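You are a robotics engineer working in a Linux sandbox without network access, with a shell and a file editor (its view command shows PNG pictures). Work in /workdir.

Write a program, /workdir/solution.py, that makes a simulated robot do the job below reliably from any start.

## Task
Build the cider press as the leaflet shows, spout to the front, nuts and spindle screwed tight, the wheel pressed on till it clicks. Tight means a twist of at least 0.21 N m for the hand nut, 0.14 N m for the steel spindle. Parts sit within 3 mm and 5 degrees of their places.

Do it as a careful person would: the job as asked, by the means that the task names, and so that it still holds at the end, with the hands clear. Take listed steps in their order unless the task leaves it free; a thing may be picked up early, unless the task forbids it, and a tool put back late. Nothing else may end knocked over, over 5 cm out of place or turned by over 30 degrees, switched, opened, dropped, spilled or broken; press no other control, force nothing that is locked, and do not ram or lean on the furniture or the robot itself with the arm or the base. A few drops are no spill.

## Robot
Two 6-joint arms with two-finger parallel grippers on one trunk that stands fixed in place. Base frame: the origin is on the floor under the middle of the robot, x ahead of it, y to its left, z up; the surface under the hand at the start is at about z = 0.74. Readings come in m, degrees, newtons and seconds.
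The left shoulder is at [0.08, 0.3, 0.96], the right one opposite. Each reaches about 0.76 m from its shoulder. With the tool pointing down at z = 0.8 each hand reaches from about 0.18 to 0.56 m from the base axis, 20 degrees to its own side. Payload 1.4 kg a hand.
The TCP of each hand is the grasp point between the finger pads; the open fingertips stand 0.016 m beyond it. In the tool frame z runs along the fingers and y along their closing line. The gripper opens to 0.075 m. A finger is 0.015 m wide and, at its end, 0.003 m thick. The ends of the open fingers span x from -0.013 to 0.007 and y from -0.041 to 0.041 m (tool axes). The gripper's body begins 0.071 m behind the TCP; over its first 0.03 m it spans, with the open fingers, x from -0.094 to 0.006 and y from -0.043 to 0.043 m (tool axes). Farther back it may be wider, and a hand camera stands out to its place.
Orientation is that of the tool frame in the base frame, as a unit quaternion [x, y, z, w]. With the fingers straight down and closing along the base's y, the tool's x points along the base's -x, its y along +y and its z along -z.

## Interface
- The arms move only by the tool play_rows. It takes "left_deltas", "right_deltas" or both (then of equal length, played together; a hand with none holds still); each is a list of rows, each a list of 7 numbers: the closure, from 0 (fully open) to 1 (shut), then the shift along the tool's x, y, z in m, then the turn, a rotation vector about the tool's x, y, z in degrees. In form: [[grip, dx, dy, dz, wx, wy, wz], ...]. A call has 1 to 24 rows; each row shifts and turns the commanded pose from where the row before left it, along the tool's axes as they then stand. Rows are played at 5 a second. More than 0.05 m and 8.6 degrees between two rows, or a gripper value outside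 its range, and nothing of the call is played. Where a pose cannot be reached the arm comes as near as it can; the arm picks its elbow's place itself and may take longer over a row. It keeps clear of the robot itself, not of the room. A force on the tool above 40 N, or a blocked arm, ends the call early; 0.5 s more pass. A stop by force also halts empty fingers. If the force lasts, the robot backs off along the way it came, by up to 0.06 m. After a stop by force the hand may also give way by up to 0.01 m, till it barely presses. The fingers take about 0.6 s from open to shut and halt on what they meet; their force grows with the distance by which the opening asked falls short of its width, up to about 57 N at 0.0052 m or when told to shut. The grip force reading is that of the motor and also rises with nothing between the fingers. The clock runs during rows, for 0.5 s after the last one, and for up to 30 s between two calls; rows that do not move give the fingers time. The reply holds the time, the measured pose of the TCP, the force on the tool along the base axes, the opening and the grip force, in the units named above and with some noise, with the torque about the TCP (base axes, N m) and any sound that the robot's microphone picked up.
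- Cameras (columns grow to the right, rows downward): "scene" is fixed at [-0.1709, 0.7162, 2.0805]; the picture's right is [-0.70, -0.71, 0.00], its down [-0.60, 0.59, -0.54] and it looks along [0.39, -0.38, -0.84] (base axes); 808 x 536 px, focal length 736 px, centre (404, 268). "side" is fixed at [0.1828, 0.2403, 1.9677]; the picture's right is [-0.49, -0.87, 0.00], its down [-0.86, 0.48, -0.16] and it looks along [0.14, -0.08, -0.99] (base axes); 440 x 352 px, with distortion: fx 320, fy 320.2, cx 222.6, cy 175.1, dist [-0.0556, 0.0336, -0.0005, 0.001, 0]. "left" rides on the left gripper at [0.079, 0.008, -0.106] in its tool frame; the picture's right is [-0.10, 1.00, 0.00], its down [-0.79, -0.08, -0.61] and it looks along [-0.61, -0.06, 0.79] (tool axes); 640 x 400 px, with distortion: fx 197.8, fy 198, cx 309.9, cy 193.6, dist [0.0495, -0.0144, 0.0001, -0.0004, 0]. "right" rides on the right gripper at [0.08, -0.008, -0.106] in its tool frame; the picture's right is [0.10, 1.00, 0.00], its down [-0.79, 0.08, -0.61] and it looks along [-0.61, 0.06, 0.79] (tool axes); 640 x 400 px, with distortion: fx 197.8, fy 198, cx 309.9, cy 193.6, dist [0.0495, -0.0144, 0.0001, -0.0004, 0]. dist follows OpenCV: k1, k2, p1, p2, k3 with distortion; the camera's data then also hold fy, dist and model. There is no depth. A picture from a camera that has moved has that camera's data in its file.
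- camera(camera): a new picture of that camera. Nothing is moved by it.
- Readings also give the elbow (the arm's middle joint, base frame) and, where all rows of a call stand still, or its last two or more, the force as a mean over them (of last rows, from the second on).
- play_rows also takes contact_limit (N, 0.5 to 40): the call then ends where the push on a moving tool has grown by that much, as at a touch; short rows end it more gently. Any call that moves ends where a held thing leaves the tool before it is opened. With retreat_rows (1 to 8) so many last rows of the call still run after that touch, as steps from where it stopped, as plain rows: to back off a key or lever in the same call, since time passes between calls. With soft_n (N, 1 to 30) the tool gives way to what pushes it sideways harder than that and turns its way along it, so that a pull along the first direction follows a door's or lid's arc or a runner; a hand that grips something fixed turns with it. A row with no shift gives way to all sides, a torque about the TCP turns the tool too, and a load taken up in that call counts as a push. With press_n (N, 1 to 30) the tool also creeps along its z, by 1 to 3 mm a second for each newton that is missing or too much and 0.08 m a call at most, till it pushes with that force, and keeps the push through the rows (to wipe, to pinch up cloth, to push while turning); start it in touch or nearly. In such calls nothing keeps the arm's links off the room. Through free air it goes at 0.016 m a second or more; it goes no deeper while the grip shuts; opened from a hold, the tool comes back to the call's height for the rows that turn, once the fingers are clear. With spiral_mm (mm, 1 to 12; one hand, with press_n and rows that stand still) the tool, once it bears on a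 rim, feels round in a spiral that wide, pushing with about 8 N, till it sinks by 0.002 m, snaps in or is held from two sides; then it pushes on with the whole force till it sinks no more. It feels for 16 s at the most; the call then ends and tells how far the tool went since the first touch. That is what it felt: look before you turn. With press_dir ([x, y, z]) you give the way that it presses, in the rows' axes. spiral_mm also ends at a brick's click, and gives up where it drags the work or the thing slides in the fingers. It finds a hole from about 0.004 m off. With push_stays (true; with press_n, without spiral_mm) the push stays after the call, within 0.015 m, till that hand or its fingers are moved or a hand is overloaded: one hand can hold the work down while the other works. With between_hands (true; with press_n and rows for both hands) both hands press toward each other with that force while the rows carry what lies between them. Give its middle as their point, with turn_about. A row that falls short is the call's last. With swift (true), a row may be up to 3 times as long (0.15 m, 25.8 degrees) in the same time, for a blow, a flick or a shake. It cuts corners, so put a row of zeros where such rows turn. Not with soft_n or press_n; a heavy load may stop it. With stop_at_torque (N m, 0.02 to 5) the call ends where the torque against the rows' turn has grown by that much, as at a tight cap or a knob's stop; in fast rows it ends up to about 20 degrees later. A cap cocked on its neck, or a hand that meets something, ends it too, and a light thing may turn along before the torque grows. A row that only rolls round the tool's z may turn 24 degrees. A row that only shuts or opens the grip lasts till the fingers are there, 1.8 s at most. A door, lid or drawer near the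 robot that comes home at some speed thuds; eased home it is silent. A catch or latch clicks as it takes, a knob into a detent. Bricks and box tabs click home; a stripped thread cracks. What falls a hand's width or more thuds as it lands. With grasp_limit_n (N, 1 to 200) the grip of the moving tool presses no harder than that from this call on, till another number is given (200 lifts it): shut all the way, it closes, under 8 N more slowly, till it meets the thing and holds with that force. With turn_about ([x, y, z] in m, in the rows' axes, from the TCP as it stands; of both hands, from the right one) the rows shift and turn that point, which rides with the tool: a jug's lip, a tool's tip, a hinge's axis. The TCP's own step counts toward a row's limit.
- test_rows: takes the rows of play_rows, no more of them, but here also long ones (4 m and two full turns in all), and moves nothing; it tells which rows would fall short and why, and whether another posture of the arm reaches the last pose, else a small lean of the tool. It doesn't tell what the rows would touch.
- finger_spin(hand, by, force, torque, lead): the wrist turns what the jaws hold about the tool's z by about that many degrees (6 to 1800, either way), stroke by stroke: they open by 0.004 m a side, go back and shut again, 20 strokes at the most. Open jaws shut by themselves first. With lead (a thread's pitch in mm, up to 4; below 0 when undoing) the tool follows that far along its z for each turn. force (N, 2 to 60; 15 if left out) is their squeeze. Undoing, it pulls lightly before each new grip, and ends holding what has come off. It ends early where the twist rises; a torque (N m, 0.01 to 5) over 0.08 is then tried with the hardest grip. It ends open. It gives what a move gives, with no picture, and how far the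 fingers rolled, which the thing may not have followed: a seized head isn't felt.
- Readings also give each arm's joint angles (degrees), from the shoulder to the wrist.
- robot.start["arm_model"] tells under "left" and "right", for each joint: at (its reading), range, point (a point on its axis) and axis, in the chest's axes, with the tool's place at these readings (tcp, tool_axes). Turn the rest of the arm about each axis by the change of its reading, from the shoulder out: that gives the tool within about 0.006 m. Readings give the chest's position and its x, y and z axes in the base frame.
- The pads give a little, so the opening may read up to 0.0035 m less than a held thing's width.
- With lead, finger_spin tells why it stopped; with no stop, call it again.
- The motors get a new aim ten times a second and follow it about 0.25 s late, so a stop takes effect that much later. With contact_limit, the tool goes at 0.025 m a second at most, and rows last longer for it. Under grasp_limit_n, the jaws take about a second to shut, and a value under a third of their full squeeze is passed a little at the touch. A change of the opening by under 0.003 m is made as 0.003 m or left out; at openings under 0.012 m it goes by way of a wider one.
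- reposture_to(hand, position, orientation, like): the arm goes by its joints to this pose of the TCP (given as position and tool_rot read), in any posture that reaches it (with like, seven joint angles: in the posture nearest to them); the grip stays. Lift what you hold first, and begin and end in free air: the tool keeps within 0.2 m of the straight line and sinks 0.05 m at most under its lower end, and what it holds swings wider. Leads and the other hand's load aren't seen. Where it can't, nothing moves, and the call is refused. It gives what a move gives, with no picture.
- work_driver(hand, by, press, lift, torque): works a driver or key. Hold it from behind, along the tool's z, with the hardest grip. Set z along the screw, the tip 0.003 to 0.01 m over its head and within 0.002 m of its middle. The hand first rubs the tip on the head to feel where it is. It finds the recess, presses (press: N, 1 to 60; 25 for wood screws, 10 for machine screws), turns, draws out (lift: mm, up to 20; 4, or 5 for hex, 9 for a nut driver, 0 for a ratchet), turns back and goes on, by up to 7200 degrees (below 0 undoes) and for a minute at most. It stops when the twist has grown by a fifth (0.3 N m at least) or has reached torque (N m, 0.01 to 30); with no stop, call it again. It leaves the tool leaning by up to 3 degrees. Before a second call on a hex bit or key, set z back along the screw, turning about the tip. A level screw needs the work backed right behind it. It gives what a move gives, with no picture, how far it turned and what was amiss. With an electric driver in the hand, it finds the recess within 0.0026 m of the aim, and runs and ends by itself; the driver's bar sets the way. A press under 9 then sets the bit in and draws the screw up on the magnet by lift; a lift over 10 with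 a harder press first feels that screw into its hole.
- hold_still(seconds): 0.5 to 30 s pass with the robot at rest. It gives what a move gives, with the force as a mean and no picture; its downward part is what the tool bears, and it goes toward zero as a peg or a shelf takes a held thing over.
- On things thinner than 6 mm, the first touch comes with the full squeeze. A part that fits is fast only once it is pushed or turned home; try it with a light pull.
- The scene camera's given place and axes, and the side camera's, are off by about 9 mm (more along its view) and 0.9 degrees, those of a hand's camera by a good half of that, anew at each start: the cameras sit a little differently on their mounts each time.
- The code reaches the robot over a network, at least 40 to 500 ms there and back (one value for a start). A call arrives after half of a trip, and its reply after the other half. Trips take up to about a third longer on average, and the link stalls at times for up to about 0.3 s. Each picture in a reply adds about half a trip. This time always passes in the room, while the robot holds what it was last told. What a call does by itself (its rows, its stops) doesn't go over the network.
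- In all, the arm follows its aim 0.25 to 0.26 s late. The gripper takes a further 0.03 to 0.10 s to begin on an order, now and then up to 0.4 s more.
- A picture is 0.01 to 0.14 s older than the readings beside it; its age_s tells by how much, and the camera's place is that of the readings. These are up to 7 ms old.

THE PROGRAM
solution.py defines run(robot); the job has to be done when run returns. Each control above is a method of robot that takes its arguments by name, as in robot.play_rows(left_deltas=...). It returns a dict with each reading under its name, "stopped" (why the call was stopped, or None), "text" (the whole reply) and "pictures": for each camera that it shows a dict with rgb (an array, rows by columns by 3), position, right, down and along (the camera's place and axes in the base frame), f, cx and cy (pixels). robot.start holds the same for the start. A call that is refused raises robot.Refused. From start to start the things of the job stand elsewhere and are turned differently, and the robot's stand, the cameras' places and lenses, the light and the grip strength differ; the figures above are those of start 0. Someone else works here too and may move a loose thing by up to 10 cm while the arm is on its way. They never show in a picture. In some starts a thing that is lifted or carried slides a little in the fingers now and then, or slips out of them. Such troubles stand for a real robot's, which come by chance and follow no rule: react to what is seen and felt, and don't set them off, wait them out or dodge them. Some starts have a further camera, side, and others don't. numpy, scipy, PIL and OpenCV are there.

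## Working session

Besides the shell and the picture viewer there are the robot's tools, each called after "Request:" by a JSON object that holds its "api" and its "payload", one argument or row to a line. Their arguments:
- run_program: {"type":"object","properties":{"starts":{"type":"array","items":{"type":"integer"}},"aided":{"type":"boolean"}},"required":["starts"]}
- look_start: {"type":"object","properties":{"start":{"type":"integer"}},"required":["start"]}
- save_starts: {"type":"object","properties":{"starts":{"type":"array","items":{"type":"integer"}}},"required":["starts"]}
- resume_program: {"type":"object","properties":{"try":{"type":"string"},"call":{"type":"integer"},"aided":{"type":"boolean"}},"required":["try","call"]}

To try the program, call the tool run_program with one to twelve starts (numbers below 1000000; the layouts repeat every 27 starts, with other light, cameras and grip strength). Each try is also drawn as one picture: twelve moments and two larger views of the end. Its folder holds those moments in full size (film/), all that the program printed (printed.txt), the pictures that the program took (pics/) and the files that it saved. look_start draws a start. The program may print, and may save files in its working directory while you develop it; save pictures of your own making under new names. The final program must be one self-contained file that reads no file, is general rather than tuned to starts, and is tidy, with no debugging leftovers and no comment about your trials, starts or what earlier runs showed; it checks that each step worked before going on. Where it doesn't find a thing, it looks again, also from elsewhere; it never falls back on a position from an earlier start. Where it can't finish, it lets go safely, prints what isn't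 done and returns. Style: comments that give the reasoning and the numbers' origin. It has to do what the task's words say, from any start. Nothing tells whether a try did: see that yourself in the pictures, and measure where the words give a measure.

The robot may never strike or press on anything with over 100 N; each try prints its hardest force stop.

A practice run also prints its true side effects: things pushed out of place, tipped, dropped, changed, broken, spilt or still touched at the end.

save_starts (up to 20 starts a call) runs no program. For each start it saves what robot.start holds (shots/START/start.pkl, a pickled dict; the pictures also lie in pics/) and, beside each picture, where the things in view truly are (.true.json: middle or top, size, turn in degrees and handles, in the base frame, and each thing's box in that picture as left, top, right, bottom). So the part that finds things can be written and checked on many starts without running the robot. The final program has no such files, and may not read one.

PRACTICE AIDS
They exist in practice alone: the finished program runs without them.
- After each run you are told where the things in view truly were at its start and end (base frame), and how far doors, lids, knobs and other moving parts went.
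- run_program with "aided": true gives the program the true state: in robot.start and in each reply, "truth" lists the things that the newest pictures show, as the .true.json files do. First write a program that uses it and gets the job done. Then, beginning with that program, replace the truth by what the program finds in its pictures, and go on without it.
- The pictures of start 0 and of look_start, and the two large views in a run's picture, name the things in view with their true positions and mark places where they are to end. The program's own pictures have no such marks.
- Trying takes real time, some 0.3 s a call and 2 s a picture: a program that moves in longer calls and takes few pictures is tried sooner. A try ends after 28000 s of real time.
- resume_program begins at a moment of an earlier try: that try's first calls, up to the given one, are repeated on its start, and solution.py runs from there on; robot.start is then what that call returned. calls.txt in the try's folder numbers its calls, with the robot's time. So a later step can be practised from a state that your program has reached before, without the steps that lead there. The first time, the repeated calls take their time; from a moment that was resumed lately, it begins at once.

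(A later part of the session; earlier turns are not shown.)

```bash
cd /workdir/dev; sed -n 560,1080p sol.py
```

```text
        if stuff == BLACK:
            return (1 - ramp(bright, 0.42, 0.62)) * (1 - ramp(redness, 0.15, 0.3))
        painted = ramp(redness - 0.9 * warmth, 0.2, 0.42)
        return painted if stuff == RED else ramp(warmth, 0.14, 0.3) * ramp(redness, 0.08, 0.2) * (1 - painted)

    def grid(self, step):
        rows, columns = self.rgb.shape[:2]
        return np.stack(np.meshgrid(np.arange(step // 2, columns, step), np.arange(step // 2, rows, step)), -1)

    def uncovered(self, scene):
        """1 for the pixels that show nothing of this scene, or something else in front of its wood, else 0."""
        grid = self.grid(4)
        _, stuff, _, which = first_hits(self.pose, self.rays(grid.reshape(-1, 2)), scene)

        def spread(mask):
            grown = cv2.dilate(mask.reshape(grid.shape[:2]).astype(np.float32), np.ones((3, 3)))
            return cv2.resize(grown, self.rgb.shape[1::-1])

        strange = (1 - spread(stuff != WOOD)) * (1 - self.likeness(WOOD))
        strange = cv2.dilate(cv2.erode(strange, np.ones((3, 3))), np.ones((13, 13)))
        return np.maximum(1 - spread(which >= 0), strange * (1 - spread(stuff == HIDDEN)))

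    def balance(self, scene):
        """Scale the colours so that the grey table, the commonest thing at its height, is 1."""
        grid = self.grid(10).reshape(-1, 2)
        rays = self.rays(grid)
        depth, _, _, which = first_hits(self.pose, rays, scene)
        hit = apply(self.pose, rays * depth[:, None])
        colour = self.rgb[grid[:, 1], grid[:, 0]] * self.gains
        plain = (np.ptp(colour, axis=1) < 0.38 * colour.max(1)) & (colour.mean(1) > 0.55 * np.percentile(colour, 85))
        table = plain & (which < 0) & (np.abs(hit[:, 0] - 0.6) < 0.22) & (np.abs(hit[:, 1] - 0.05) < 0.6)
        self.gains = self.gains / np.median(colour[table if table.sum() > 25 else plain if plain.any() else ~plain], 0)


def first_hits(camera, rays, scene):
    """What rays from the camera meet in a scene on the table: distance, stuff, normal, which shape."""
    rays = rays @ camera[:3, :3].T
    depth = np.minimum((TABLE_Z - camera[2, 3]) / np.minimum(rays[:, 2], -1e-3), 5.0)
    stuff, which, normal = np.full(len(rays), GREY), np.full(len(rays), -1), np.tile(UP, (len(rays), 1))
    for index, (shape, pose) in enumerate(scene):
        ray, distance, met, face = shape.cast(apply(inverse(pose), camera[:3, 3]), rays @ pose[:3, :3])
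        nearer = distance < depth[ray]
        ray = ray[nearer]
        depth[ray], stuff[ray], which[ray] = distance[nearer], met[nearer], index
        normal[ray] = face[nearer] @ pose[:3, :3].T
    return depth, stuff, normal, which


def contrast_table():
    """For each pair of stuffs a mix of red, green and blue that rises from the first to the second.

    Red and wood are told by hue, which shadows leave alone, black by brightness.  Pairs with no
    entry differ only by shading or gleam, of unknown sign.
    """
    table = np.zeros((6, 6, 3))
    for lows, high, mix in (((GREY, STEEL, BLACK), RED, (1, -1, 0)), ((WOOD,), RED, (1.1, -2.2, 0.6)),
                            ((GREY, STEEL), WOOD, (1, 0, -1)), ((BLACK,), WOOD, (1, 0, 0)),
                            ((BLACK,), GREY, (0.33, 0.33, 0.33)), ((BLACK,), STEEL, (0.33, 0.33, 0.33))):
        for low in lows:
            table[low, high], table[high, low] = mix, -np.array(mix)
    return table


CONTRAST = contrast_table()
QUARTER_TURN = np.array([[0, 1], [-1, 0]])


class Edges:
    """Points on the edges that one shape of a scene shows, and the steps of colour found across them."""

    def __init__(self, picture, scene, index):
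        self.picture = picture
        shape, pose = scene[index]
        view = inverse(picture.pose) @ pose
        ends = shape.corners[shape.edges_from(inverse(view)[:3, 3])]
        length = size(np.diff(picture.pixels(apply(view, ends)), axis=1)[:, 0])
        # Short edges of round things take turns, so that the spacing holds along a whole curve.
        spacing = np.clip(length.sum() / 500, 2, 5)
        count = np.diff(np.r_[0, np.round(np.cumsum(np.minimum(length, 500) / spacing))]).astype(int)
        edge = np.repeat(np.arange(len(ends)), count)
        part = (np.arange(len(edge)) - np.repeat(np.cumsum(count) - count, count) + 0.5) / count[edge]
        along = ends[edge, 1] - ends[edge, 0]
        points = ends[edge, 0] + part[:, None] * along
        seen = apply(view, points)
        pixels = picture.pixels(seen)
        across = unit(picture.pixels(apply(view, points + 1e-4 * unit(along))) - pixels) @ QUARTER_TURN
        keep = np.flatnonzero(picture.inside(pixels) & (seen[:, 2] > 0.02))
        # Rays just beside an edge tell whether it is hidden, and what lies on its two sides.
        rays = picture.rays(pixels[keep] + np.array([-0.8, 0.8])[:, None, None] * across[keep])
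        depth, stuff, normal, which = (found.reshape((2, len(keep)) + found.shape[1:]) for found in
                                       first_hits(picture.pose, rays.reshape(-1, 3), scene))
        hits, distance = apply(picture.pose, rays * depth[..., None]), size(seen[keep])
        slack = 0.002 + 0.022 * distance
        outline = (stuff[0] != stuff[1]) | (which[0] != which[1]) | (np.abs(((hits[1] - hits[0]) * normal).sum(-1)).max(0) > 0.004)
        # A face that is seen at a glance is hit far from its edge, and its crease blurs into the outline beside it.
        own = (which == index) & ((np.abs(depth - distance) < slack)
                                  | (np.abs(((hits - apply(pose, points[keep])) * normal).sum(-1)) < 1e-5))
        blurred = own.all(0) & (np.abs((rays @ picture.pose[:3, :3].T * normal).sum(-1)) < 0.08).any(0)
        shows = (own.any(0) & (own | (depth > distance - slack)).all(0) & (stuff != HIDDEN).all(0) & ~blurred
                 & (outline | ((normal[0] * normal[1]).sum(1) < 0.85)))
        keep = keep[shows]
        self.pixels, self.across, self.stuff = pixels[keep], across[keep], stuff[:, shows]
        self.outward = -np.diff((which[:, shows] == index).astype(int), axis=0)[0]
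        self.mix = CONTRAST[self.stuff[0], self.stuff[1]]
        # Polished steel can mirror the wood beside it, so that pair is not counted on.
        self.sure = self.mix.any(1) & ~np.isin(self.stuff, (STEEL, WOOD)).all(0)
        self.mix[~self.mix.any(1)] = 0.33
        # A pose is judged by the outline, and by its sure part alone if there is enough of that.
        self.telling = outline[shows] & (self.sure | (self.sure.sum() < 0.4 * outline[shows].sum()))
        grade = np.stack([((picture.pixels(seen[keep] + 1e-5 * view[:3, k]) - self.pixels) * self.across).sum(1)
                          for k in range(3)], 1) / 1e-5
        # Pixels across each edge for a step of the shape in its own axes.
        self.slopes = np.c_[grade, np.radians(np.cross(points[keep], grade))]

    def search(self, reach):
        """For each half pixel across each edge: how clear a step of colour peaks there, and exactly where."""
        steps = np.arange(-2 * reach - 4, 2 * reach + 5) / 2
        lines = (self.pixels[:, None, None] + steps[:, None, None] * self.across[:, None, None]
                 + np.array([-0.7, 0.7])[:, None] * (self.across @ QUARTER_TURN)[:, None, None])
        colour = self.picture.sample(lines).mean(2)
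        level = np.einsum("nsc,nc->ns", colour, self.mix)
        by_hue = (self.mix.min(1) * self.mix.max(1) < 0)[:, None]
        # A step is told by ratios, which shading leaves alone, and placed by plain levels, whose blur is
        # even on both sides.
        ratio = np.where(by_hue, 0.6 * level / (colour.mean(2) + 0.15), np.sign(level) * np.log(np.abs(level) + 0.15))
        rise, sharp = (ratio[:, 4:] - ratio[:, :-4])[:, 1:-1], level[:, 2:] - level[:, :-2]
        score = np.where(self.sure[:, None], rise, np.abs(rise))
        peak = (score[:, 1:-1] >= score[:, :-2]) & (score[:, 1:-1] >= score[:, 2:])
        clear = peak * np.maximum(score[:, 1:-1], 0) ** 2 / (score[:, 1:-1] ** 2 + 0.09 ** 2)
        windows = np.lib.stride_tricks.sliding_window_view(sharp[:, 1:-1], 5, 1)
        mass = np.maximum(windows * np.sign(rise[:, 1:-1, None]), 1e-6) ** 3
        # Blur and gamma make the darker or more coloured stuff look 0.3 pixels smaller than it is.
        bias = 0.3 * self.sure * np.sign(self.stuff[0] - self.stuff[1])
        return clear, steps[4:-4] + mass @ (np.arange(-2, 3) / 2) / mass.sum(2) + bias[:, None]


def rough_step(moves, clear, worth, rng):
    """The step that lays most edges on steps of colour at once; nearest steps alone mislead at thin walls.

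    A step is given in units of what is allowed, and `moves` tells how each unit moves each edge point.
    """
    rows = np.arange(len(clear))

    def scores(tries, blur):
        field = cv2.GaussianBlur(clear, (25, 1), blur) * blur * 2.5
        field = np.pad(np.minimum(field, cv2.dilate(clear, np.ones((1, 9)))), ((0, 0), (1, 1)))
        columns = np.clip(np.rint(2 * tries @ moves.T + field.shape[1] // 2), 0, field.shape[1] - 1)
        return field[rows, columns.astype(int)] @ worth

    best = rng.normal(size=(40, 6))
    for blur in (4, 3, 2.5, 2, 1.6):
        tries = np.vstack([np.zeros(6), best, rng.multivariate_normal(best.mean(0), 1.6 * np.cov(best.T), 300)])
        best = tries[np.argsort(0.005 * worth.sum() * (tries ** 2).sum(1) - scores(tries, blur))[:25]]
    # A direction that only a few points tell of (a spout's turn, a stave's swing) is lost in that search.
    best = best[:5].mean(0)
    for k in (5, 4, 3, 2, 1, 0, 1, 2, 3):
        tries = np.tile(best, (142, 1))
        tries[1:, k] = np.linspace(-3.5, 3.5, 141)
        best = tries[np.argmax(scores(tries, 1.6) - 0.25 * tries[:, k] ** 2)]
    return best


class Match:
    """A shape of a scene matched to a picture, by a step in its own axes with the covariance `allowed`.

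    `firm` and `pull` are the normal equations of that step; `share` is the part of its `points`
    outline points that the picture bears out.
    """

    def __init__(self, picture, scene, index, allowed, rng):
        self.points, self.share, self.step = 0, 0.0, np.zeros(6)
        shape, pose = scene[index]
        for first in (True, False):
            start = self.step
            edges = Edges(picture, scene[:index] + [(shape, pose @ from_step(start))] + scene[index + 1:], index)
            if edges.telling.sum() < 8:
                self.points = 0
                return
            # Six independent directions of the step, from the least to the most visible.
            worth, root = np.where(edges.sure, 1, 0.4), np.linalg.cholesky(allowed)
            root = root @ np.linalg.eigh((edges.slopes @ root).T * worth @ edges.slopes @ root)[1]
            moves = edges.slopes @ root
            clear, places = edges.search(int(np.clip(3 * first * size(moves).max(), 4, 30)))
            if first:
                self.step = root @ rough_step(moves, clear, worth, rng)
            rows = np.arange(len(clear))
            for blur in (1.3, 1.0, 0.8, 0.7):
                misses = places - (edges.slopes @ (self.step - start))[:, None]
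                nearest = (clear * np.exp(-0.5 * (misses / blur) ** 2)).argmax(1)
                misses, strength = misses[rows, nearest], clear[rows, nearest]
                weights = 2 * worth * strength / (1 + (misses / blur) ** 2) ** 2
                # The whole outline may look 0.4 pixels too wide, which must not pass for nearness.
                swell = weights * edges.outward
                weighted = edges.slopes.T * weights - np.outer(swell @ edges.slopes, swell) / (swell @ edges.outward + 6)
                self.firm = weighted @ edges.slopes
                self.pull = weighted @ misses + self.firm @ self.step
                self.step = allowed @ np.linalg.solve(np.eye(6) + self.firm @ allowed, self.pull)
            found = (strength > 0.22) & (np.abs(misses) < 1.1)
            self.points, self.share = edges.telling.sum(), found[edges.telling].mean()
            if np.abs(edges.slopes @ self.step).max() < 2:
                break
        # Nothing is learned of a direction whose own points are hardly borne out: a third would be by chance.
        self.support = (worth * found) @ moves ** 2 / (worth @ moves ** 2 + 1e-9)
        vague = root * np.clip(0.5 - self.support, 0, None) * 20
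        eased = np.linalg.inv(np.eye(6) + self.firm @ vague @ vague.T)
        self.firm, self.pull = eased @ self.firm, eased @ self.pull

    def gain(self, cov, tie, error):
        """Kalman gain for `pull`, where `tie` turns the filter's numbers into the step and `error` is the picture's own."""
        eased = np.linalg.inv(np.eye(6) + self.firm @ error)
        return cov @ tie.T @ np.linalg.inv(np.eye(6) + eased @ self.firm @ tie @ cov @ tie.T) @ eased

# --------------------------------------------------------------------------------------
# An arm: where it truly is, and how to get it somewhere in spite of its soft, sticky joints.
# --------------------------------------------------------------------------------------

# Each joint pulls like a spring toward its command, in N m a degree (measured against a fixed rod).
STIFFNESS = np.radians([80.0, 80, 80, 10, 10, 10])
# A reading leads its link by up to so many degrees, on the side of the motor's torque (readings against the
# motion seen in pictures).  It shows only in the first joint, which bears no weight.
PLAY = np.array([0.14, 0, 0, 0, 0, 0])
# By how many degrees a command has to lead each joint (measured in free moves), and how much that may differ:
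# a sag, its growth for each N m of weight, the friction against the way of the move, and its growth.  The
# last two are a further sag and friction that hold only near the present posture.
USUAL_DRAG = np.pad([(0, 0, 0.6, 0), (0, -0.02, 0.35, 0.12), (0.1, -0.02, 0.38, 0.11),
                     (0, -0.08, 0.62, 0.35), (0, 0, 0.9, 0.4), (0, 0, 0.94, 0.4)], ((0, 0), (0, 2)))
DRAG_SPREAD = np.array([(0.08, 0, 0.15, 0, 0.08, 0.07), (0.2, 0.03, 0.15, 0.025, 0.17, 0.12), (0.2, 0.04, 0.15, 0.03, 0.17, 0.1)]
                       + [(0.15, 0.15, 0.2, 0.15, 0.17, 0.1)] * 3)

# What the readings do not know, each with six numbers, and how large it is to be expected: the joints'
# zeros, their bending in degrees a N m, the place of the shoulder, the camera's seat on the hand, a small
# rest that wanders with the posture, and what each joint's last move has left of its play.
ZEROS, BENDING, STAND, MOUNT, WANDER, LOOSE = (slice(k, k + 6) for k in range(0, 36, 6))
USUAL_ERRORS = np.r_[np.zeros(6), 0.06, 0.03, 0.03, 0.15, 0.15, 0.1, np.zeros(24)]
ERROR_SPREAD = np.r_[np.full(6, 2.0), 0.001, 0.05, 0.05, 0.2, 0.2, 0.15, 0.009, 0.009, 0.009, 0.7, 0.7, 0.01,
                     0.0032, 0.0032, 0.0065, 0.6, 0.6, 0.6, 0.0006, 0.0006, 0.0006, 0.14, 0.14, 0.14,
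                     0.07, 0.03, 0.03, 0.08, 0.1, 0.08]


class Trouble(Exception):
    """A step did not go as planned; the text says what was seen."""


< truncated lines 244-254 >
...= frames(hand, joints)
    wound = frames(hand, joints + joint_torques(links, middle, 9.81 * mass * UP) / STIFFNESS)
    return size((wound[-1] - links[-1])[..., :3, 3])


class Arm:
    def __init__(self, robot, hand):
        self.robot, self.hand = robot, hand
        self.errors = USUAL_ERRORS.copy()
        self.drag, self.drag_cov = USUAL_DRAG.copy(), DRAG_SPREAD[:, :, None] ** 2 * np.eye(6)
        self.held, self.grip, self.opening, self.sounds = None, None, WIDEST, ""
        self.command = np.zeros(6)
        # Till the table has been looked over, the hand stays above the rods, the tallest things on it.
        self.floor = TABLE_Z + ROD_TOP * MM
        self.note(robot.start)
        self.mount = inverse(self.read) @ Picture(robot.start["pictures"][hand]).pose
        self.command = self.joints = joints_for(hand, self.read)

    # ---- Where the arm is.

    def note(self, reply):
        self.read = pose_of(Rotation.from_quat(reply[self.hand + "_tool_rot"]), reply[self.hand + "_position"])
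        motors = joints_for(self.hand, self.read)
        self.joints = motors - PLAY * np.tanh((self.command - motors) / 0.12)
        self.width, self.reply = reply[self.hand + "_width"], reply
        self.sounds += str(reply.get("heard", ""))

    def is_empty(self):
        """Whether the fingers have shut on nothing.  The pan's rim, the thinnest thing, still reads over a millimetre."""
        return self.width < 0.0005

    def cargo(self):
        """The held part's shape with its pose in the tool's axes, or None."""
        return self.held and (self.held.kind.shape, self.held.pose)

    def load(self, links):
        """Joint torques that carry the held part."""
        if self.held is None:
            return 0.0
        middle = (links[-1] @ self.held.pose @ (*self.held.kind.shape.middle, 1))[..., :3]
        return joint_torques(links, middle, 9.81 * self.held.kind.mass * UP)

    def _bent(self, joints, errors):
        links = frames(self.hand, joints)
        return errors[..., ZEROS] + errors[..., LOOSE] + errors[..., BENDING] * (own_weight(links) - self.load(links))

    def _stand(self, errors):
        return shoulder(self.hand) @ from_step(errors[..., STAND]) @ inverse(shoulder(self.hand))

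    def links(self, joints=None, errors=None):
        """True poses of the links and, last, of the tool."""
        joints, errors = self.joints if joints is None else joints, self.errors if errors is None else errors
        stand = self._stand(errors)
        links = [stand @ link for link in frames(self.hand, joints + self._bent(joints, errors))]
        return links[:-1] + [links[-1] @ from_step(errors[..., WANDER])]

    def tool(self, joints=None, errors=None):
        return self.links(joints, errors)[-1]

    def camera(self, joints=None, errors=None):
        errors = self.errors if errors is None else errors
        return self.tool(joints, errors) @ self.mount @ from_step(errors[..., MOUNT])

    def joints_to(self, tool):
        """Readings at which the tool truly has this pose."""
        true = joints_for(self.hand, inverse(self._stand(self.errors)) @ tool @ inverse(from_step(self.errors[WANDER])))
        return true - self._bent(true - self.errors[ZEROS], self.errors)

    def outline(self, joints=None, width=None):
        """The arm as a scene, to keep clear of and to hide what lies behind it."""
        links = self.links(joints)
        blobs = [part for middle, radius in zip(balls_at(links) / MM, BALLS[:, 4])
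                 for part in rod(radius, -radius, radius, HIDDEN, shift(*middle), sides=6)]
        return [(hand_shape(round((width or self.width) / MM)), links[-1]), (Shape(blobs), np.eye(4))]

    # ---- Moving.

    def pin(self, pose=None):
        """Make the command known.  Rows only add to it, and it is changed unreported where they fall short."""
        pose = frames(self.hand, self.command)[-1] if pose is None else pose
        try:
            reply = self.robot.reposture_to(hand=self.hand, position=pose[:3, 3].tolist(),
                                            orientation=Rotation.from_matrix(pose[:3, :3]).as_quat().tolist(),
                                            like=list(self.reply[self.hand + "_joint angles"]))
        except self.robot.Refused:
            return
        self.command = joints_for(self.hand, pose)
        self.note(reply)

    def halt(self):
        """Stay where the arm has got to, and go on bearing what it holds."""
        self.pin(frames(self.hand, self.rest(self.joints))[-1])

    def play(self, commands, openings=None, **options):
        """Send joint commands as rows, split where they would pass the limits of a row."""
        rows = []
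        for command, opening in zip(commands, openings or itertools.repeat(self.opening)):
            command = np.clip(command, np.maximum(LOW, [-180, -180, STRAIGHT + 3, -180, -180, -180]), HIGH)
            for count in itertools.count(1):
                poses = frames(self.hand, np.linspace(self.command, command, count + 1))[-1]
                steps = to_step(inverse(poses[:-1]) @ poses[1:])
                if size(steps[:, :3]).max() < 0.049 and size(steps[:, 3:]).max() < 8.5:
                    break
            rows += [[1 - opening / WIDEST, *step] for step in steps.tolist()]
            self.command, self.opening = command, opening
        for chunk in np.array_split(rows, -(-len(rows) // 24)):
            reply = self.robot.play_rows(**{self.hand + "_deltas": chunk.tolist()}, **options)
            self.note(reply)
            if reply["stopped"]:
                self.halt()
                raise Trouble(f"the {self.hand} arm was stopped: {reply['stopped']}")

    def _drag_terms(self, joints, way):
        links = frames(self.hand, joints)
        weight = own_weight(links) - self.load(links)
        return np.stack(np.broadcast_arrays(1.0, weight, way, way * np.abs(weight), 1.0, way), -1)

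    def aim(self, joints, way=0, press=0.0, along=-UP, at=(0, 0, PAD)):
        """Command that moves each joint the given way to these angles, or with way 0 holds it there.

        To press with some newtons at a point of the tool, each joint is wound up by its own share; else the wrist
        would just give way.
        """
        links = frames(self.hand, joints)
        point = (links[-1] @ (*at, 1))[..., :3]
        wound = self.load(links) + joint_torques(links, point, np.asarray(press)[..., None, None] * along)
        return joints + (self._drag_terms(joints, way) * self.drag).sum(-1) + wound / STIFFNESS

    def rest(self, joints, press=0.0):
        """Command to end a call with at these angles.

        The robot takes itself for blocked where that stands 0.06 m off the tool, so a heavy part is left partly to friction.
        """
        links = frames(self.hand, joints)
        off = size((frames(self.hand, self.aim(joints, 0, press))[-1] - links[-1])[:3, 3])
        return self.aim(joints, -np.sign(self.load(links)) * np.clip((off - 0.042) / 0.02, 0, 0.7), press)

    def _leave_posture(self, degrees):
        kept = np.r_[np.ones(4), np.full(2, np.exp(-degrees / 40 - 0.03))]
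        self.drag = self.drag * kept
        self.drag_cov = self.drag_cov * np.outer(kept, kept) + DRAG_SPREAD[:, :, None] ** 2 * np.diag(1 - kept ** 2)

    def _learn(self, way, short):
        """Correct the drag of the joints that went some way and fell short by this much; a Kalman step for each."""
        terms = self._drag_terms(self.joints, way) * np.abs(way)[:, None]
        tie = np.einsum("jab,jb->ja", self.drag_cov, terms)
        # With the elbow nearly straight the robot does not follow its rows joint by joint.
        scatter = 0.22 * (1 + (24 / max(self.joints[2] - STRAIGHT, 1)) ** 4)
        gain = tie / ((tie * terms).sum(1, keepdims=True) + scatter ** 2)
        self.drag = self.drag + gain * np.clip(short, -0.6, 0.6)[:, None]
        self.drag_cov = self.drag_cov - gain[:, :, None] * tie[:, None]

    def _rows_through(self, stops, pace):
        """Joint angles for each row on the way through these postures, easing in and out."""
        stops = np.vstack([self.joints, stops])
        tools = frames(self.hand, stops)[-1]
        turns = np.abs(np.diff(stops, axis=0))
        length = np.maximum.reduce([size(np.diff(tools[:, :3, 3], axis=0)) / 0.04, turns[:, :3].max(1) / 5.5,
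                                    size(to_step(inverse(tools[:-1]) @ tools[1:])[:, 3:]) / 7, turns.max(1) / 8])
        reached = np.r_[0, np.cumsum(length / pace + 1e-6)]
        count = int(reached[-1] + 1 + min(reached[-1], 1.5))
        speed = np.minimum(np.minimum(np.arange(count) + 1.5, count - np.arange(count)), 2.5)
        return np.stack([np.interp(np.cumsum(speed) / speed.sum() * reached[-1], reached, joint) for joint in stops.T], 1)

    def follow(self, stops, pace=1.0, free=True, opening=None, urge=0.0, press=0.0):
        """Go through these postures and rest at the last.  In free air, learn from what is missing there."""
        path, start = self._rows_through(stops, pace), self.joints
        change = np.diff(np.vstack([start, path]), axis=0)
        ways = np.sign(change) * (np.abs(change) > 0.004)
        self._leave_posture(np.abs(change).sum())
        commands = self.aim(path, ways, press) + urge * ways
        self.opening = self.opening if opening is None else opening
        # The last command stands for two more rows, in which the arm catches up.
        rows = np.minimum(np.arange(len(path) + 2), len(path) - 1)
        for call in np.array_split(rows, 1 + len(rows) // 22):
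            self.play([*commands[call], self.rest(path[call[-1]], press)])
        if free:
            # How far each joint went since it last turned round.
            run = np.abs(change * np.cumprod(ways[::-1] == ways[-1], 0)[::-1]).sum(0)
            went = (run > 1) | ((self.joints - start) * ways[-1] > 0.12) & (len(stops) == 1)
            self._learn(ways[-1] * went, path[-1] + urge * ways[-1] - self.joints)

    def line(self, tool, start=None):
        """Postures on a straight way of the tool to this pose."""
        start = self.tool() if start is None else start
        step = to_step(inverse(start) @ tool)
        count = 1 + int(size(step[:3]) / 0.012 + size(step[3:]) / 6)
        return self.joints_to(start @ from_step(step * np.linspace(0, 1, count + 1)[1:, None]))

    def slopes(self, point, joints=None):
        """How a degree of each joint shifts a point of the tool."""
        links = self.links(joints)
        axes, places = joint_axes(links)
        return np.radians(np.cross(axes, apply(links[-1], point) - places)).T

    def raised(self, tool, point, height):
        """The tool's pose once the shoulder alone has lifted a point of it by this height."""
        joints = self.joints_to(tool)
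        return self.tool(joints + height / self.slopes(point, joints)[2, 1] * (np.arange(6) == 1))

    def toward(self, tool, point, within, slack, lenience):
        """The posture that brings a point of the tool near enough to where this pose has it.

        Any joint that moves stops up to a quarter of a degree off, so as few as can be are moved.  The
        wrist stays where it is when it is near, and the large joints make up for it.  The shoulder stays
        if it would change the height by less than `slack`.  All these limits grow with `lenience`.
        """
        within, slack, near = within * lenience, slack * lenience, np.array([0, 0, 0, 0.7, 0.6, 0.5]) * min(lenience ** 3, 3)
        goal = self.joints_to(tool)
        slopes = self.slopes(point, goal)
        change = np.where(np.abs(goal - self.joints) < near, self.joints - goal, 0)
        change[:3] = -np.linalg.solve(slopes[:, :3], slopes @ change)
        wanted = goal + change - self.joints
        # What a turn of the elbow does across the shoulder's arc; along it the shoulder makes up for it.
        along = slopes[:, 1] @ slopes[:, 2] / size(slopes[:, 1]) ** 2
        if abs(wanted[2]) * size(slopes[:, 2] - along * slopes[:, 1]) < within:
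            wanted[1:3] = wanted[1] + along * wanted[2], 0
        wanted[:2] *= np.abs(wanted[:2]) * size(slopes.T[:2]) > (within, slack)
        return self.joints + wanted

    def settle(self, tool, within, point=(0, 0, 0), slack=None, tries=6, free=True, lenience=1.0):
        """Correct till a point of the tool is near enough.  Returns whether the arm had to move."""
        urge = np.zeros(6)
        for done in range(tries):
            start = self.joints
            goal = self.toward(tool, point, within, slack or within, lenience + 0.1 * done)
            if (goal == start).all():
                return done > 0
            self.follow([goal], free=free, urge=urge)
            # It takes more to break a joint loose than to keep it going.
            urge = (urge + 0.15) * (np.abs(self.joints - start) < np.minimum(0.4 * np.abs(goal - start), 0.12))
        return True

    def push(self, forces, joints=None):
        """Press down by these forces, one for each row, and come to rest without any."""
        joints = self.joints if joints is None else joints
        self.play([*self.aim(np.tile(joints, (len(forces), 1)), 0, forces), self.rest(joints)])

    def set_fingers(self, opening, **options):
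        """Open or shut at rest.  The last row gives the fingers time to arrive."""
        self.play([self.rest(self.joints)] * 3, [self.opening, opening, opening], **options)

# --------------------------------------------------------------------------------------
# What is believed about arms and things: one Kalman filter, fed with the edges in pictures.
# --------------------------------------------------------------------------------------

# How far a thing's pose may be off, as a step along and about upright axes through its middle.
SEEN_FROM_AFAR = (0.005, 0.005, 0.0001, 0.05, 0.05, 5)
ROLLING = (0.005, 0.005, 0.003, 8, 8, 8)
NUDGED = (0.002, 0.002, 0, 0, 0, 1.5)
SET_DOWN = (0.002, 0.002, 0.0001, 0.05, 0.05, 3)
CREEP = np.array([0.0004, 0.0004, 0, 0, 0, 0.2])
ASKEW = (0.002, 0.002, 0.003, 2, 2, 2)
SEATED = (0.0006, 0.0006, 0.0004, 0.5, 0.5, 0.8)
# The same in the tool's axes, once gripped and from one look to the next.  The pads keep a part square to
# the closing line, but it can slide and swing between them.
GRIPPED = np.array([0.001, 0.0003, 0.001, 0.6, 2.5, 0.6])
SLIDE = np.array([0.001, 0.0001, 0.001, 0.15, 2.5, 0.15])
# The same in its own axes for a stave that leans in a slot, and for the pan, whose turn only its spout tells.
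LEANING = np.array([0.0003, 0.0003, 0, 3, 1, 0.5])
SPUN = np.array([0, 0, 0, 0, 0, 4])
# What a single picture gets wrong about any shape, however many edge points it has.
FIT_ERROR = np.diag(np.array([0.00015, 0.00015, 0.00015, 0.08, 0.08, 0.08]) ** 2)


def spread_of(pose):
    """How far off a thing may be that was found at this pose.  One that does not lie flat may lean in any way."""
    return SEEN_FROM_AFAR if abs(pose[2, 2]) > 0.99 else ROLLING
```

```bash
cd /workdir/dev; sed -n 1690,2130p sol.py
```

```text
# High up and out to its own side, an arm is in nobody's way or view.
PARKED = {hand: np.array([52 * side, -8, 85, 55, 0, 0]) for hand, side in SIDE.items()}


def missing(thing):
    thing.lost = True
    return Trouble(f"the {thing.kind.name} is not where it was")


class Bench:
    def __init__(self, robot):
        self.arms = [Arm(robot, hand) for hand in SIDE]
        self.world = World(self.arms)
        self.rng = np.random.default_rng(0)
        # All that is taken for granted of the base: it stands somewhere within reach, about square to the robot.
        self.base = self.world.add(BASE, shift(0.57, 0.05, TABLE_Z), (0.08, 0.14, 0.0001, 0.01, 0.01, 8))

    def look(self, arm):
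        return self.world.look(arm)

    def obstacles(self, arm, without=()):
        return self.world.scene([arm.held, *without]) + self.world.other(arm).outline()

    def can_go(self, arm, joints, opening=None):
        """Go to a posture by a free way if there is one.  The wrist trails by up to 0.02 m at full pace."""
        arm.pin()
        opening = arm.opening if opening is None else opening
        width = max(opening, arm.width) if arm.held is None else arm.width
        for spare, pace in ((0.03, 1.0), (0.015, 0.6), (0.008, 0.45), (0.004, 0.3)):
            stops = route(arm, joints, self.obstacles(arm), width, spare, self.rng)
            if stops is not None:
                arm.follow(stops, pace if arm.held is None else min(pace, 0.7), opening=opening)
                return True
        return False

    def go(self, arm, joints, opening=None):
        if not self.can_go(arm, joints, opening):
            raise Trouble(f"no free way was found for the {arm.hand} arm")

    def is_parked(self, arm):
        return travel(arm.joints, PARKED[arm.hand]) < 0.5

    def park(self, arm):
        if not self.is_parked(arm):
            self.go(arm, PARKED[arm.hand])

    def view(self, arm, target, distance, unlike=(), across=None):
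        """A picture of a place, or None if this arm cannot see it."""
        for farther in (1, 1.2, 1.45):
            joints = viewpoint(arm, np.asarray(target), distance * farther, self.obstacles(arm), self.rng, unlike, across)
            if joints is not None and self.can_go(arm, joints, WIDEST if arm.held is None else None):
                return Shot(arm, self.world.other(arm))
        return None

    def get_clear(self, arm):
        """After a mishap: open an empty hand and draw it back, then go straight up till there is room."""
        arm.halt()
        tool = arm.tool()
        if arm.held is None and arm.opening == 0:
            arm.set_fingers(arm.width + 0.012)
        if arm.held is None and np.isfinite(strain(arm.joints_to(tool @ shift(z=-STANDOFF)))):
            arm.follow(arm.line(tool := tool @ shift(z=-STANDOFF)), 0.3)
        heights = np.arange(0.03, 0.14, 0.01)
        joints = arm.joints_to(moved(tool, heights[:, None] * UP))
        room = clearance(arm, joints, arm.width, self.obstacles(arm), 0.01, arm.cargo())
        room = np.where(np.isfinite(strain(joints)), np.minimum(room, 1), -np.inf)
        if np.isfinite(room.max()):
            arm.follow(arm.line(arm.tool(joints[room.argmax()])), 0.2, free=False)

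    def views_of(self, target, distance, seen):
        """Pictures of a place from ever new sides, by the nearer arm if it can.  `seen` gathers them."""
        for arm in sorted(self.arms, key=lambda arm: size(target - shoulder(arm.hand)[:3, 3]) + (arm.held is not None)):
            for _ in range(3):
                if size(target - shoulder(arm.hand)[:3, 3]) > 0.85 + distance / 2:
                    break
                self.park(self.world.other(arm))
                shot = self.view(arm, target, distance, [shot.joints for shot in seen if shot.arm is arm])
                if shot is None:
                    break
                self.world.absorb(shot)
                seen.append(shot)
                yield shot

    def confirm(self, thing, seen):
        """Whether close pictures show a thing where it is thought to be: one of them plainly, or two fairly."""
        margin = -0.1
        for _ in itertools.islice(self.views_of(thing.middle(), 0.18 + 0.6 * thing.kind.shape.radius, seen), 3):
            margin += min(thing.points / 30, 1) * (thing.match - thing.least - 0.15)
            if not -0.3 < margin < 0.05:
                break
        return margin >= 0.05 and (thing.kind is not PAN or self.find_spout(thing, seen))

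    def find_spout(self, pan, seen):
        """Whether pictures show the pan's spout plainly.  The bowl alone looks alike in eight turns."""
        turns, allowed = turn_z(np.arange(0, 360, 5)), np.diag(np.array([0.0007, 0.0007, 0.0005, 0.2, 0.2, 2]) ** 2)
        borne, points = np.zeros((2, len(turns)))
        shots = [shot for shot in seen if size(shot.picture.pose[:3, 3] - pan.middle()) < 0.45]
        for _ in range(8):
            for shot in shots:
                others = [(BOWL.shape, pan.pose)] + self.world.scene([pan]) + shot.aim()
                for k, pose in enumerate(pan.pose @ turns):
                    match = Match(shot.picture, [(SPOUT.shape, pose)] + others, 0, allowed, self.rng)
                    borne[k], points[k] = borne[k] + match.share * match.points, points[k] + match.points
            # The spout has about 0.7 of its outline borne out, a bare stretch of the wall 0.4 at the most.
            shares = borne / (points + 20)
            if shares.max() > 0.55:
                if 1 < shares.argmax() < len(turns) - 1:
                    self.world.put(pan, pan.pose @ turns[shares.argmax()], SEEN_FROM_AFAR)
                return True
            # A stretch that no picture has shown yet is as good a guess as a fair match.
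            guess = turns[((borne + 10) / (points + 20)).argmax()]
            shots = list(itertools.islice(self.views_of(apply(pan.pose @ guess, SPOUT.shape.middle), 0.25, seen), 1))
        return False

    def find(self, thing):
        """Look for a thing: where it was, then round that place, then all over the table."""
        if thing.carrier() is not thing:
            self.find(thing.carrier())
        kind, before, on, last, shots = thing.kind, thing.pose, thing.on, thing.middle(), []
        group = [thing, *self.world.riders(thing)]
        if kind is RACK and len(group) > 1:
            kind = rack_with([scaled(inverse(before) @ each.pose, 1 / MM) for each in group[1:]], 1)
        self.world.loosen(thing, NUDGED)
        found = not thing.fallen and self.confirm(thing, shots)
        for middle, half in ((last, (0.14, 0.14)), (last, (0.2, 0.2)), self.whole_table()):
            if found:
                break
            self.world.put(thing, before, ASKEW, on=on)
            if middle is last:
                list(itertools.islice(self.views_of(last * [1, 1, 0] + TABLE_Z * UP, 0.2 + half[0], shots), 2))
            else:
                shots += [shot for arm in self.arms for shot in self.look_over(arm)]
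            known = self.world.scene(group)
            chart = Chart(shots, known, middle, half)
            # From above some things look alike either way up, and one that has not fallen hardly lies another way.
            guesses = chart.likely(kind, kind.rests, known, self.rng)[:2]
            for fall in kind.falls:
                share, pose = chart.likely(kind, [fall], known, self.rng)[0]
                guesses.append((share - (0.02 if thing.fallen else 0.15), pose))
            for share, pose in sorted(guesses, key=lambda guess: -guess[0])[:2]:
                if not found and share > thing.least:
                    self.world.put(thing, pose, spread_of(pose))
                    found = self.confirm(thing, shots)
                    thing.seated &= not found
                self.report("find %s %.2f %s tilt %.0f %s" % (kind.name, share, thing.middle().round(3), lean_of(pose), found), thing, None, self.arms[0])
        for each in group:
            each.misses = 0
        if not found:
            self.world.put(thing, before, ASKEW, on=on)
            raise Trouble(f"the {kind.name} was not found")
        thing.lost = thing.fallen = False

    def calibrate(self, arm):
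        """Learn an arm's errors from the fixed base, seen in postures as unlike as can be."""
        # The base is still bare, so a picture counts only if it shows nearly all the edges that it should.
        shots, good, usual, self.base.least = [], 0, self.base.least, 0.72
        for _ in range(14):
            target = self.base.pose[:3, 3] + self.rng.normal(0, 0.03 if good else 0.06, 3) * [1, 1, 0]
            shot = self.view(arm, target, 0.43 if good < 2 else 0.38, [shot.joints for shot in shots])
            if shot is not None:
                shots.append(shot)
                if good >= 3 or self.world.steer(shot, self.base):
                    self.world.absorb(shot)
                    good += self.base.confirmed()
            if good == 5:
                self.base.least = usual
                return shots
        raise Trouble(f"the {arm.hand} camera did not find the base")

    def whole_table(self):
        """Middle and half sizes of the stretch of table round the base that an arm could reach."""
        return self.base.pose[:3, 3] - (0.03, 0, 0), (0.26, 0.64)

    def look_over(self, arm):
        """Pictures of the arm's own half of the table, each so far ahead of the base and to the side of it."""
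        shots = []
        self.park(self.world.other(arm))
        for ahead, aside in ((-0.17, 0.05), (-0.13, 0.27), (0.1, 0.25), (0.05, 0.47), (-0.13, 0.47)):
            shot = self.view(arm, self.base.pose[:3, 3] + [ahead, aside * SIDE[arm.hand], 0], 0.37)
            if shot is not None:
                self.world.absorb(shot)
                shots.append(shot)
        return shots

    def add(self, kind, pose):
        if kind is FULL_RACK:
            rack = self.world.add(RACK, pose, SEEN_FROM_AFAR)
            for slot in RACK_SLOTS:
                self.world.add(STAVE, pose @ scaled(slot, MM), SEATED, on=rack)
        else:
            self.world.add(kind, pose, spread_of(pose))

    def table_outline(self):
        """What is surely table: all that lies between the things.  The spindle may have rolled over the edge."""
        corners = [apply(thing.pose, thing.kind.shape.corners) for thing in self.world.things if thing.kind is not SPINDLE]
        return ConvexHull(np.vstack(corners)[:, :2]).equations

    def survey(self):
        shots = []
        for arm in self.arms:
            # Back and up is free: the arm came from there, and the rods stand farther out.
            arm.pin(moved(arm.read, (-0.04, 0, 0.11)))
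        for arm in self.arms:
            self.park(self.world.other(arm))
            shots += self.calibrate(arm) + self.look_over(arm)
        self.world.anchor(self.base)
        # Steel is grey like the table and known only by edges, so it is sought when the rest can be left out.
        for kinds in ((FULL_RACK, BEAM, HOOP, RING, RAM, WHEEL, CUP, NUT, NUT), (PAN,), (SPINDLE,)):
            chart = Chart(shots, self.world.scene(), *self.whole_table())
            for kind in kinds:
                share, pose = chart.likely(kind, kind.rests, self.world.scene(), self.rng)[0]
                self.add(kind, pose)
                # True finds have shares of about 0.7 to 0.95, false ones up to 0.6.
                self.world.things[-1].lost = share < 0.7 and kind not in (FULL_RACK, CUP)
                self.report("%s %.2f" % (kind.name, share), None, None, self.arms[0])
            for shot in shots:
                self.world.absorb(shot)
        for thing in self.world.things:
            thing.misses = 0
        for arm in self.arms:
            arm.floor = TABLE_Z
        self.table = self.table_outline()
        pan, = self.world.all_of(PAN)
        pan.lost = pan.lost or not self.find_spout(pan, shots)

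# --------------------------------------------------------------------------------------
# Taking parts and setting them into their seats.
# --------------------------------------------------------------------------------------

# The narrowest lead-ins take about a millimetre.
AIM = 0.0008


# A stretch of the way into a seat: the part's poses in the seat's frame, the height that a point of the part
# has to get under, and another point by which the part is guided already.
Stage = collections.namedtuple("Stage", "poses gate point pivot", defaults=(np.zeros(3), None))


class Seat:
    """A part's place on another thing, in mm.

    The two first meet when the part is `entry` over that place, and the last edge that can stop it is `lip` over it.
    From `free` over it the part is guided well enough to slide home by its weight.  There it can shift by `play`
    and lean by `sway` degrees.  A part that `spins` fits in any turn.
    """

    def __init__(self, kind, on, pose, entry, lip=16, free=0, play=0.4, sway=0.3, spins=False, thread=None):
        self.kind, self.on, self.relative = kind, on, scaled(pose, MM)
        self.entry, self.free, self.play, self.sway = entry * MM, free * MM, play * MM, sway
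        self.gate = (free + min(entry, lip)) / 2 * MM
        self.spins, self.thread = spins, thread
        self.turns = turn_z(np.arange(ROUND) * 360 / ROUND) if spins else kind.alike
        self.rise = self.entry - self.free + ABOVE
        # The part that is meant for it, and the turn in which that goes in.
        self.thing, self.turn = None, np.eye(4)
        self.done, self.failures, self.regrip = False, 0, False

    def pose(self, height=0.0):
        return moved(self.on.pose @ self.relative @ self.turn, height * UP)

    def site(self, arm, scene):
        firm = np.array([not grip.in_passing for grip in holds_of(self.kind)[0]])
        return Site(arm, self.kind, self.pose(self.free), self.rise, scene, firm, self.turns)

    def misfit(self, thing):
        """The step from the seat to the thing, in the turn in which it is nearest."""
        steps = to_step(inverse(self.pose() @ self.turns) @ thing.place())
        return steps[size(steps[:, 3:]).argmin()]

    def has(self, thing):
        """Whether a thing has passed the seat's mouth."""
        off = self.misfit(thing)
        return off[2] < self.gate and size(off[:2]) < 0.004 + self.play and size(off[3:5]) < 12

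    def fits(self, thing):
        """Whether a thing is home, as far as a picture tells: to about 2 mm and 2.5 degrees."""
        off = self.misfit(thing)
        return self.has(thing) and off[2] < 0.0022 and size(off[3:5]) < 2.5 + 1.5 * self.sway

    def stages(self, side):
        """The way in.  A long part leans, so that its end on this side goes first."""

        def at(height, lean=0.0, aside=0.0):
            return shift(side * aside, 0, height) @ turn_y(side * lean)

        mouth, home = self.entry, Stage([at(self.free)], self.gate)
        if self.kind is STAVE:
            # The ends of a slot have no lead-in, so a stave goes in by one corner and then slides to that end.
            return [Stage([at(mouth - 0.001, 2.5, -0.002), at(mouth - 0.004, 2, 0.0007), at(self.free)], self.gate)]
        if self.kind is BEAM:
            # The wrist cannot aim both holes at once.  Each degree of lean sets them 2.1 mm off the middle's height.
            hole = np.array([side * ROD_Y * MM, 0, 0])
            return [Stage([at(mouth + 0.0043, 2.5), at(mouth - 0.0027, 2.5)], mouth - 0.0035, hole),
                    Stage([at(mouth - 0.0123, 2)], mouth - 0.0035, -hole, hole), home]
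        if mouth - self.free < 0.01:
            return [Stage([at(mouth - 0.001), at(self.free)], self.gate)]
        # A part that is sent far beyond an edge on which it has caught only slides off or tips.
        return [Stage([at(mouth - 0.001), at(mouth - 0.008)], mouth - 0.0035), home]

    def offset(self, thing, point):
        """Where a point of a thing is, from its place in the seat."""
        return apply(inverse(self.pose()) @ thing.place(), point) - point


class Handler(Bench):
    seats = ()

    def next_seat(self):
        return next((seat for seat in self.seats if not seat.done), None)

    def look_at_held(self, thing, slide=1.0):
        """See how a thing sits between the fingers, in which it may have slid."""
        self.world.loosen(thing, slide * SLIDE)
        self.look(thing.holder)
        if thing.holder.is_empty():
            raise Trouble(f"the {thing.kind.name} has slipped out of the fingers")

    def cross_check(self, thing):
        """Let the other camera see a held thing from the side.  Its own hardly tells how far off it is."""
        other, shots = self.world.other(thing.holder), []
        self.world.loosen(thing, 1.5 * SLIDE)
        if thing.kind is PAN:
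            self.world.loosen_about_foot(thing, SPUN)
        for _ in range(2):
            shots.append(self.view(other, thing.middle(), 0.19 + 0.6 * thing.kind.shape.radius,
                                   [shot.joints for shot in shots], thing.holder.camera()[:3, 3]))
            if shots[-1] is None:
                break
            self.world.absorb(shots[-1])
            self.report("cross", thing, self.next_seat(), other)
            if thing.points > 15 and thing.match > thing.least + 0.15:
                break
        self.park(other)
        self.look_at_held(thing, 0)

    def reach_for(self, thing, arm, grip, hold):
        """Bring the open fingers round a thing, looking on the way.  `hold` is the tool's pose in its frame."""

        def tool(back):
            return thing.place() @ hold @ shift(z=-back)

        if thing.holder is None:
            self.park(self.world.other(arm))
        self.go(arm, arm.joints_to(tool(STANDOFF)), grip.opening)
        if thing.holder is None and not thing.seated:
            self.world.loosen(thing.carrier(), NUDGED)
        for back in (STANDOFF, 0.02, 0):
            if back < STANDOFF:
                arm.follow(arm.line(tool(back)), 0.5)
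                arm.settle(tool(back), 0.0012)
            self.look(arm)
            if not thing.confirmed() and thing.points > (20 if back == STANDOFF else 30):
                raise missing(thing)
        arm.settle(tool(0), AIM)
        arm.grip = grip

    def shut_on(self, thing, arm, force=200):
        arm.set_fingers(0, grasp_limit_n=force)
        if arm.is_empty() or not -0.0045 < arm.width - arm.grip.width < 0.0035:
            thing.lost = thing.holder is None
            raise Trouble(f"the fingers closed to {arm.width / MM:.0f} mm on the {thing.kind.name}")

    def take(self, thing, site, hold):
        """Grip a thing in the given way, lift it, and see how it sits between the fingers."""
        arm, giver, kind = site.arm, thing.holder, thing.kind
        if giver is arm:
            return
        grips, holds = holds_of(kind)
        grip, turn = grips[hold], kind.alike[site.turn[hold]]
        self.reach_for(thing, arm, grip, turn @ holds[hold])
        self.shut_on(thing, arm)
        # The pads bring the gripped faces square to the closing line and to its middle.
        faces = inverse(arm.tool()) @ thing.place() @ turn @ grip.pose
        square = from_step(np.r_[0, 0, 0, np.degrees(np.cross(faces[:3, 1], [0, np.sign(faces[1, 1]), 0]))])
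        faces = moved(square @ moved(faces, -faces[:3, 3]), faces[:3, 3] * [1, 0, 1])
        self.world.put(thing, faces @ inverse(turn @ grip.pose), GRIPPED, holder=arm)
        thing.seated = False
        if giver is None:
            arm.follow(arm.line(moved(arm.tool(), site.rise * UP)), 0.3, free=False)
        else:
            # The taker has to bear the weight before the giver opens.  Till then it may well count as blocked.
            with contextlib.suppress(Trouble):
                arm.push([0])
            self.back_off(giver)
        # A stave's foot is hard to tell from the rack behind it.
        if kind is not STAVE:
            self.look_at_held(thing, 0)

    def back_off(self, arm):
        arm.set_fingers(arm.grip.opening)
        arm.follow(arm.line(arm.tool() @ shift(z=-STANDOFF)), 0.5)

    def turn_costs(self, thing, seat):
        """What it costs to seat a thing as it is held, for each turn in which it fits."""
        arm, tools = thing.holder, seat.pose(seat.free) @ seat.turns @ inverse(thing.pose)
        costs = effort(arm, thing.kind, tools, np.repeat(arm.grip, len(tools)), seat.pose(seat.free), seat.rise,
                       self.obstacles(arm), -0.2)
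        if not np.isfinite(costs.min()):
            raise BadHold(f"the {thing.kind.name} cannot be brought to its place as it is held")
        return costs

    def carry_to(self, thing, seat):
        """Carry a held thing to above its seat, in the best of the turns in which it fits there."""
        arm = thing.holder
        self.park(self.world.other(arm))
        seat.turn = seat.turn @ seat.turns[self.turn_costs(thing, seat).argmin()]
        self.go(arm, arm.joints_to(seat.pose(seat.free + seat.rise) @ inverse(thing.pose)))

    def hover(self, thing, seat, stage):
        """Bring a held thing to where the shoulder alone will lower it to a stage's first pose.  Returns whether it got there."""
        arm = thing.holder
        for attempt in range(6):
            point = apply(thing.pose, stage.point)
            tool = arm.raised(seat.pose() @ stage.poses[0] @ inverse(thing.pose), point, 0.0055)
            if not arm.settle(tool, AIM, point, 0.0022, lenience=1 + 0.12 * attempt):
                break
            if attempt and size(apply(tool, point) - apply(arm.tool(), point)) > 0.006:
                return False
            self.look_at_held(thing, 0)
        return True

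    def enter(self, thing, seat, stages):
        """Lower a hovering thing through the stages, coaxing it where it catches.  Returns whether it went in."""
        arm, first = thing.holder, stages[0]
        start = arm.tool()
        for stage in stages:
            for pose in stage.poses:
                stop = seat.pose() @ pose @ inverse(thing.pose)
                if pose is first.poses[0]:
                    point = apply(thing.pose, first.point)
                    stop = arm.raised(start, point, (apply(stop, point) - apply(start, point))[2])
                # A joint that is turned back at once overshoots, so the way goes on from where the thing has got to.
                if arm.tool()[2, 3] > stop[2, 3] - 0.002:
                    arm.follow(arm.line(stop, start), 0.08 + 2 * size((stop - start)[:3, 3]), free=False)
                start = stop
                self.report("down", thing, seat)
            if not self.has_passed(thing, seat, stage):
                if size(seat.offset(thing, stage.point)[:2]) > 0.008 + seat.play:
                    return False
                self.coax(thing, seat, stage)
```

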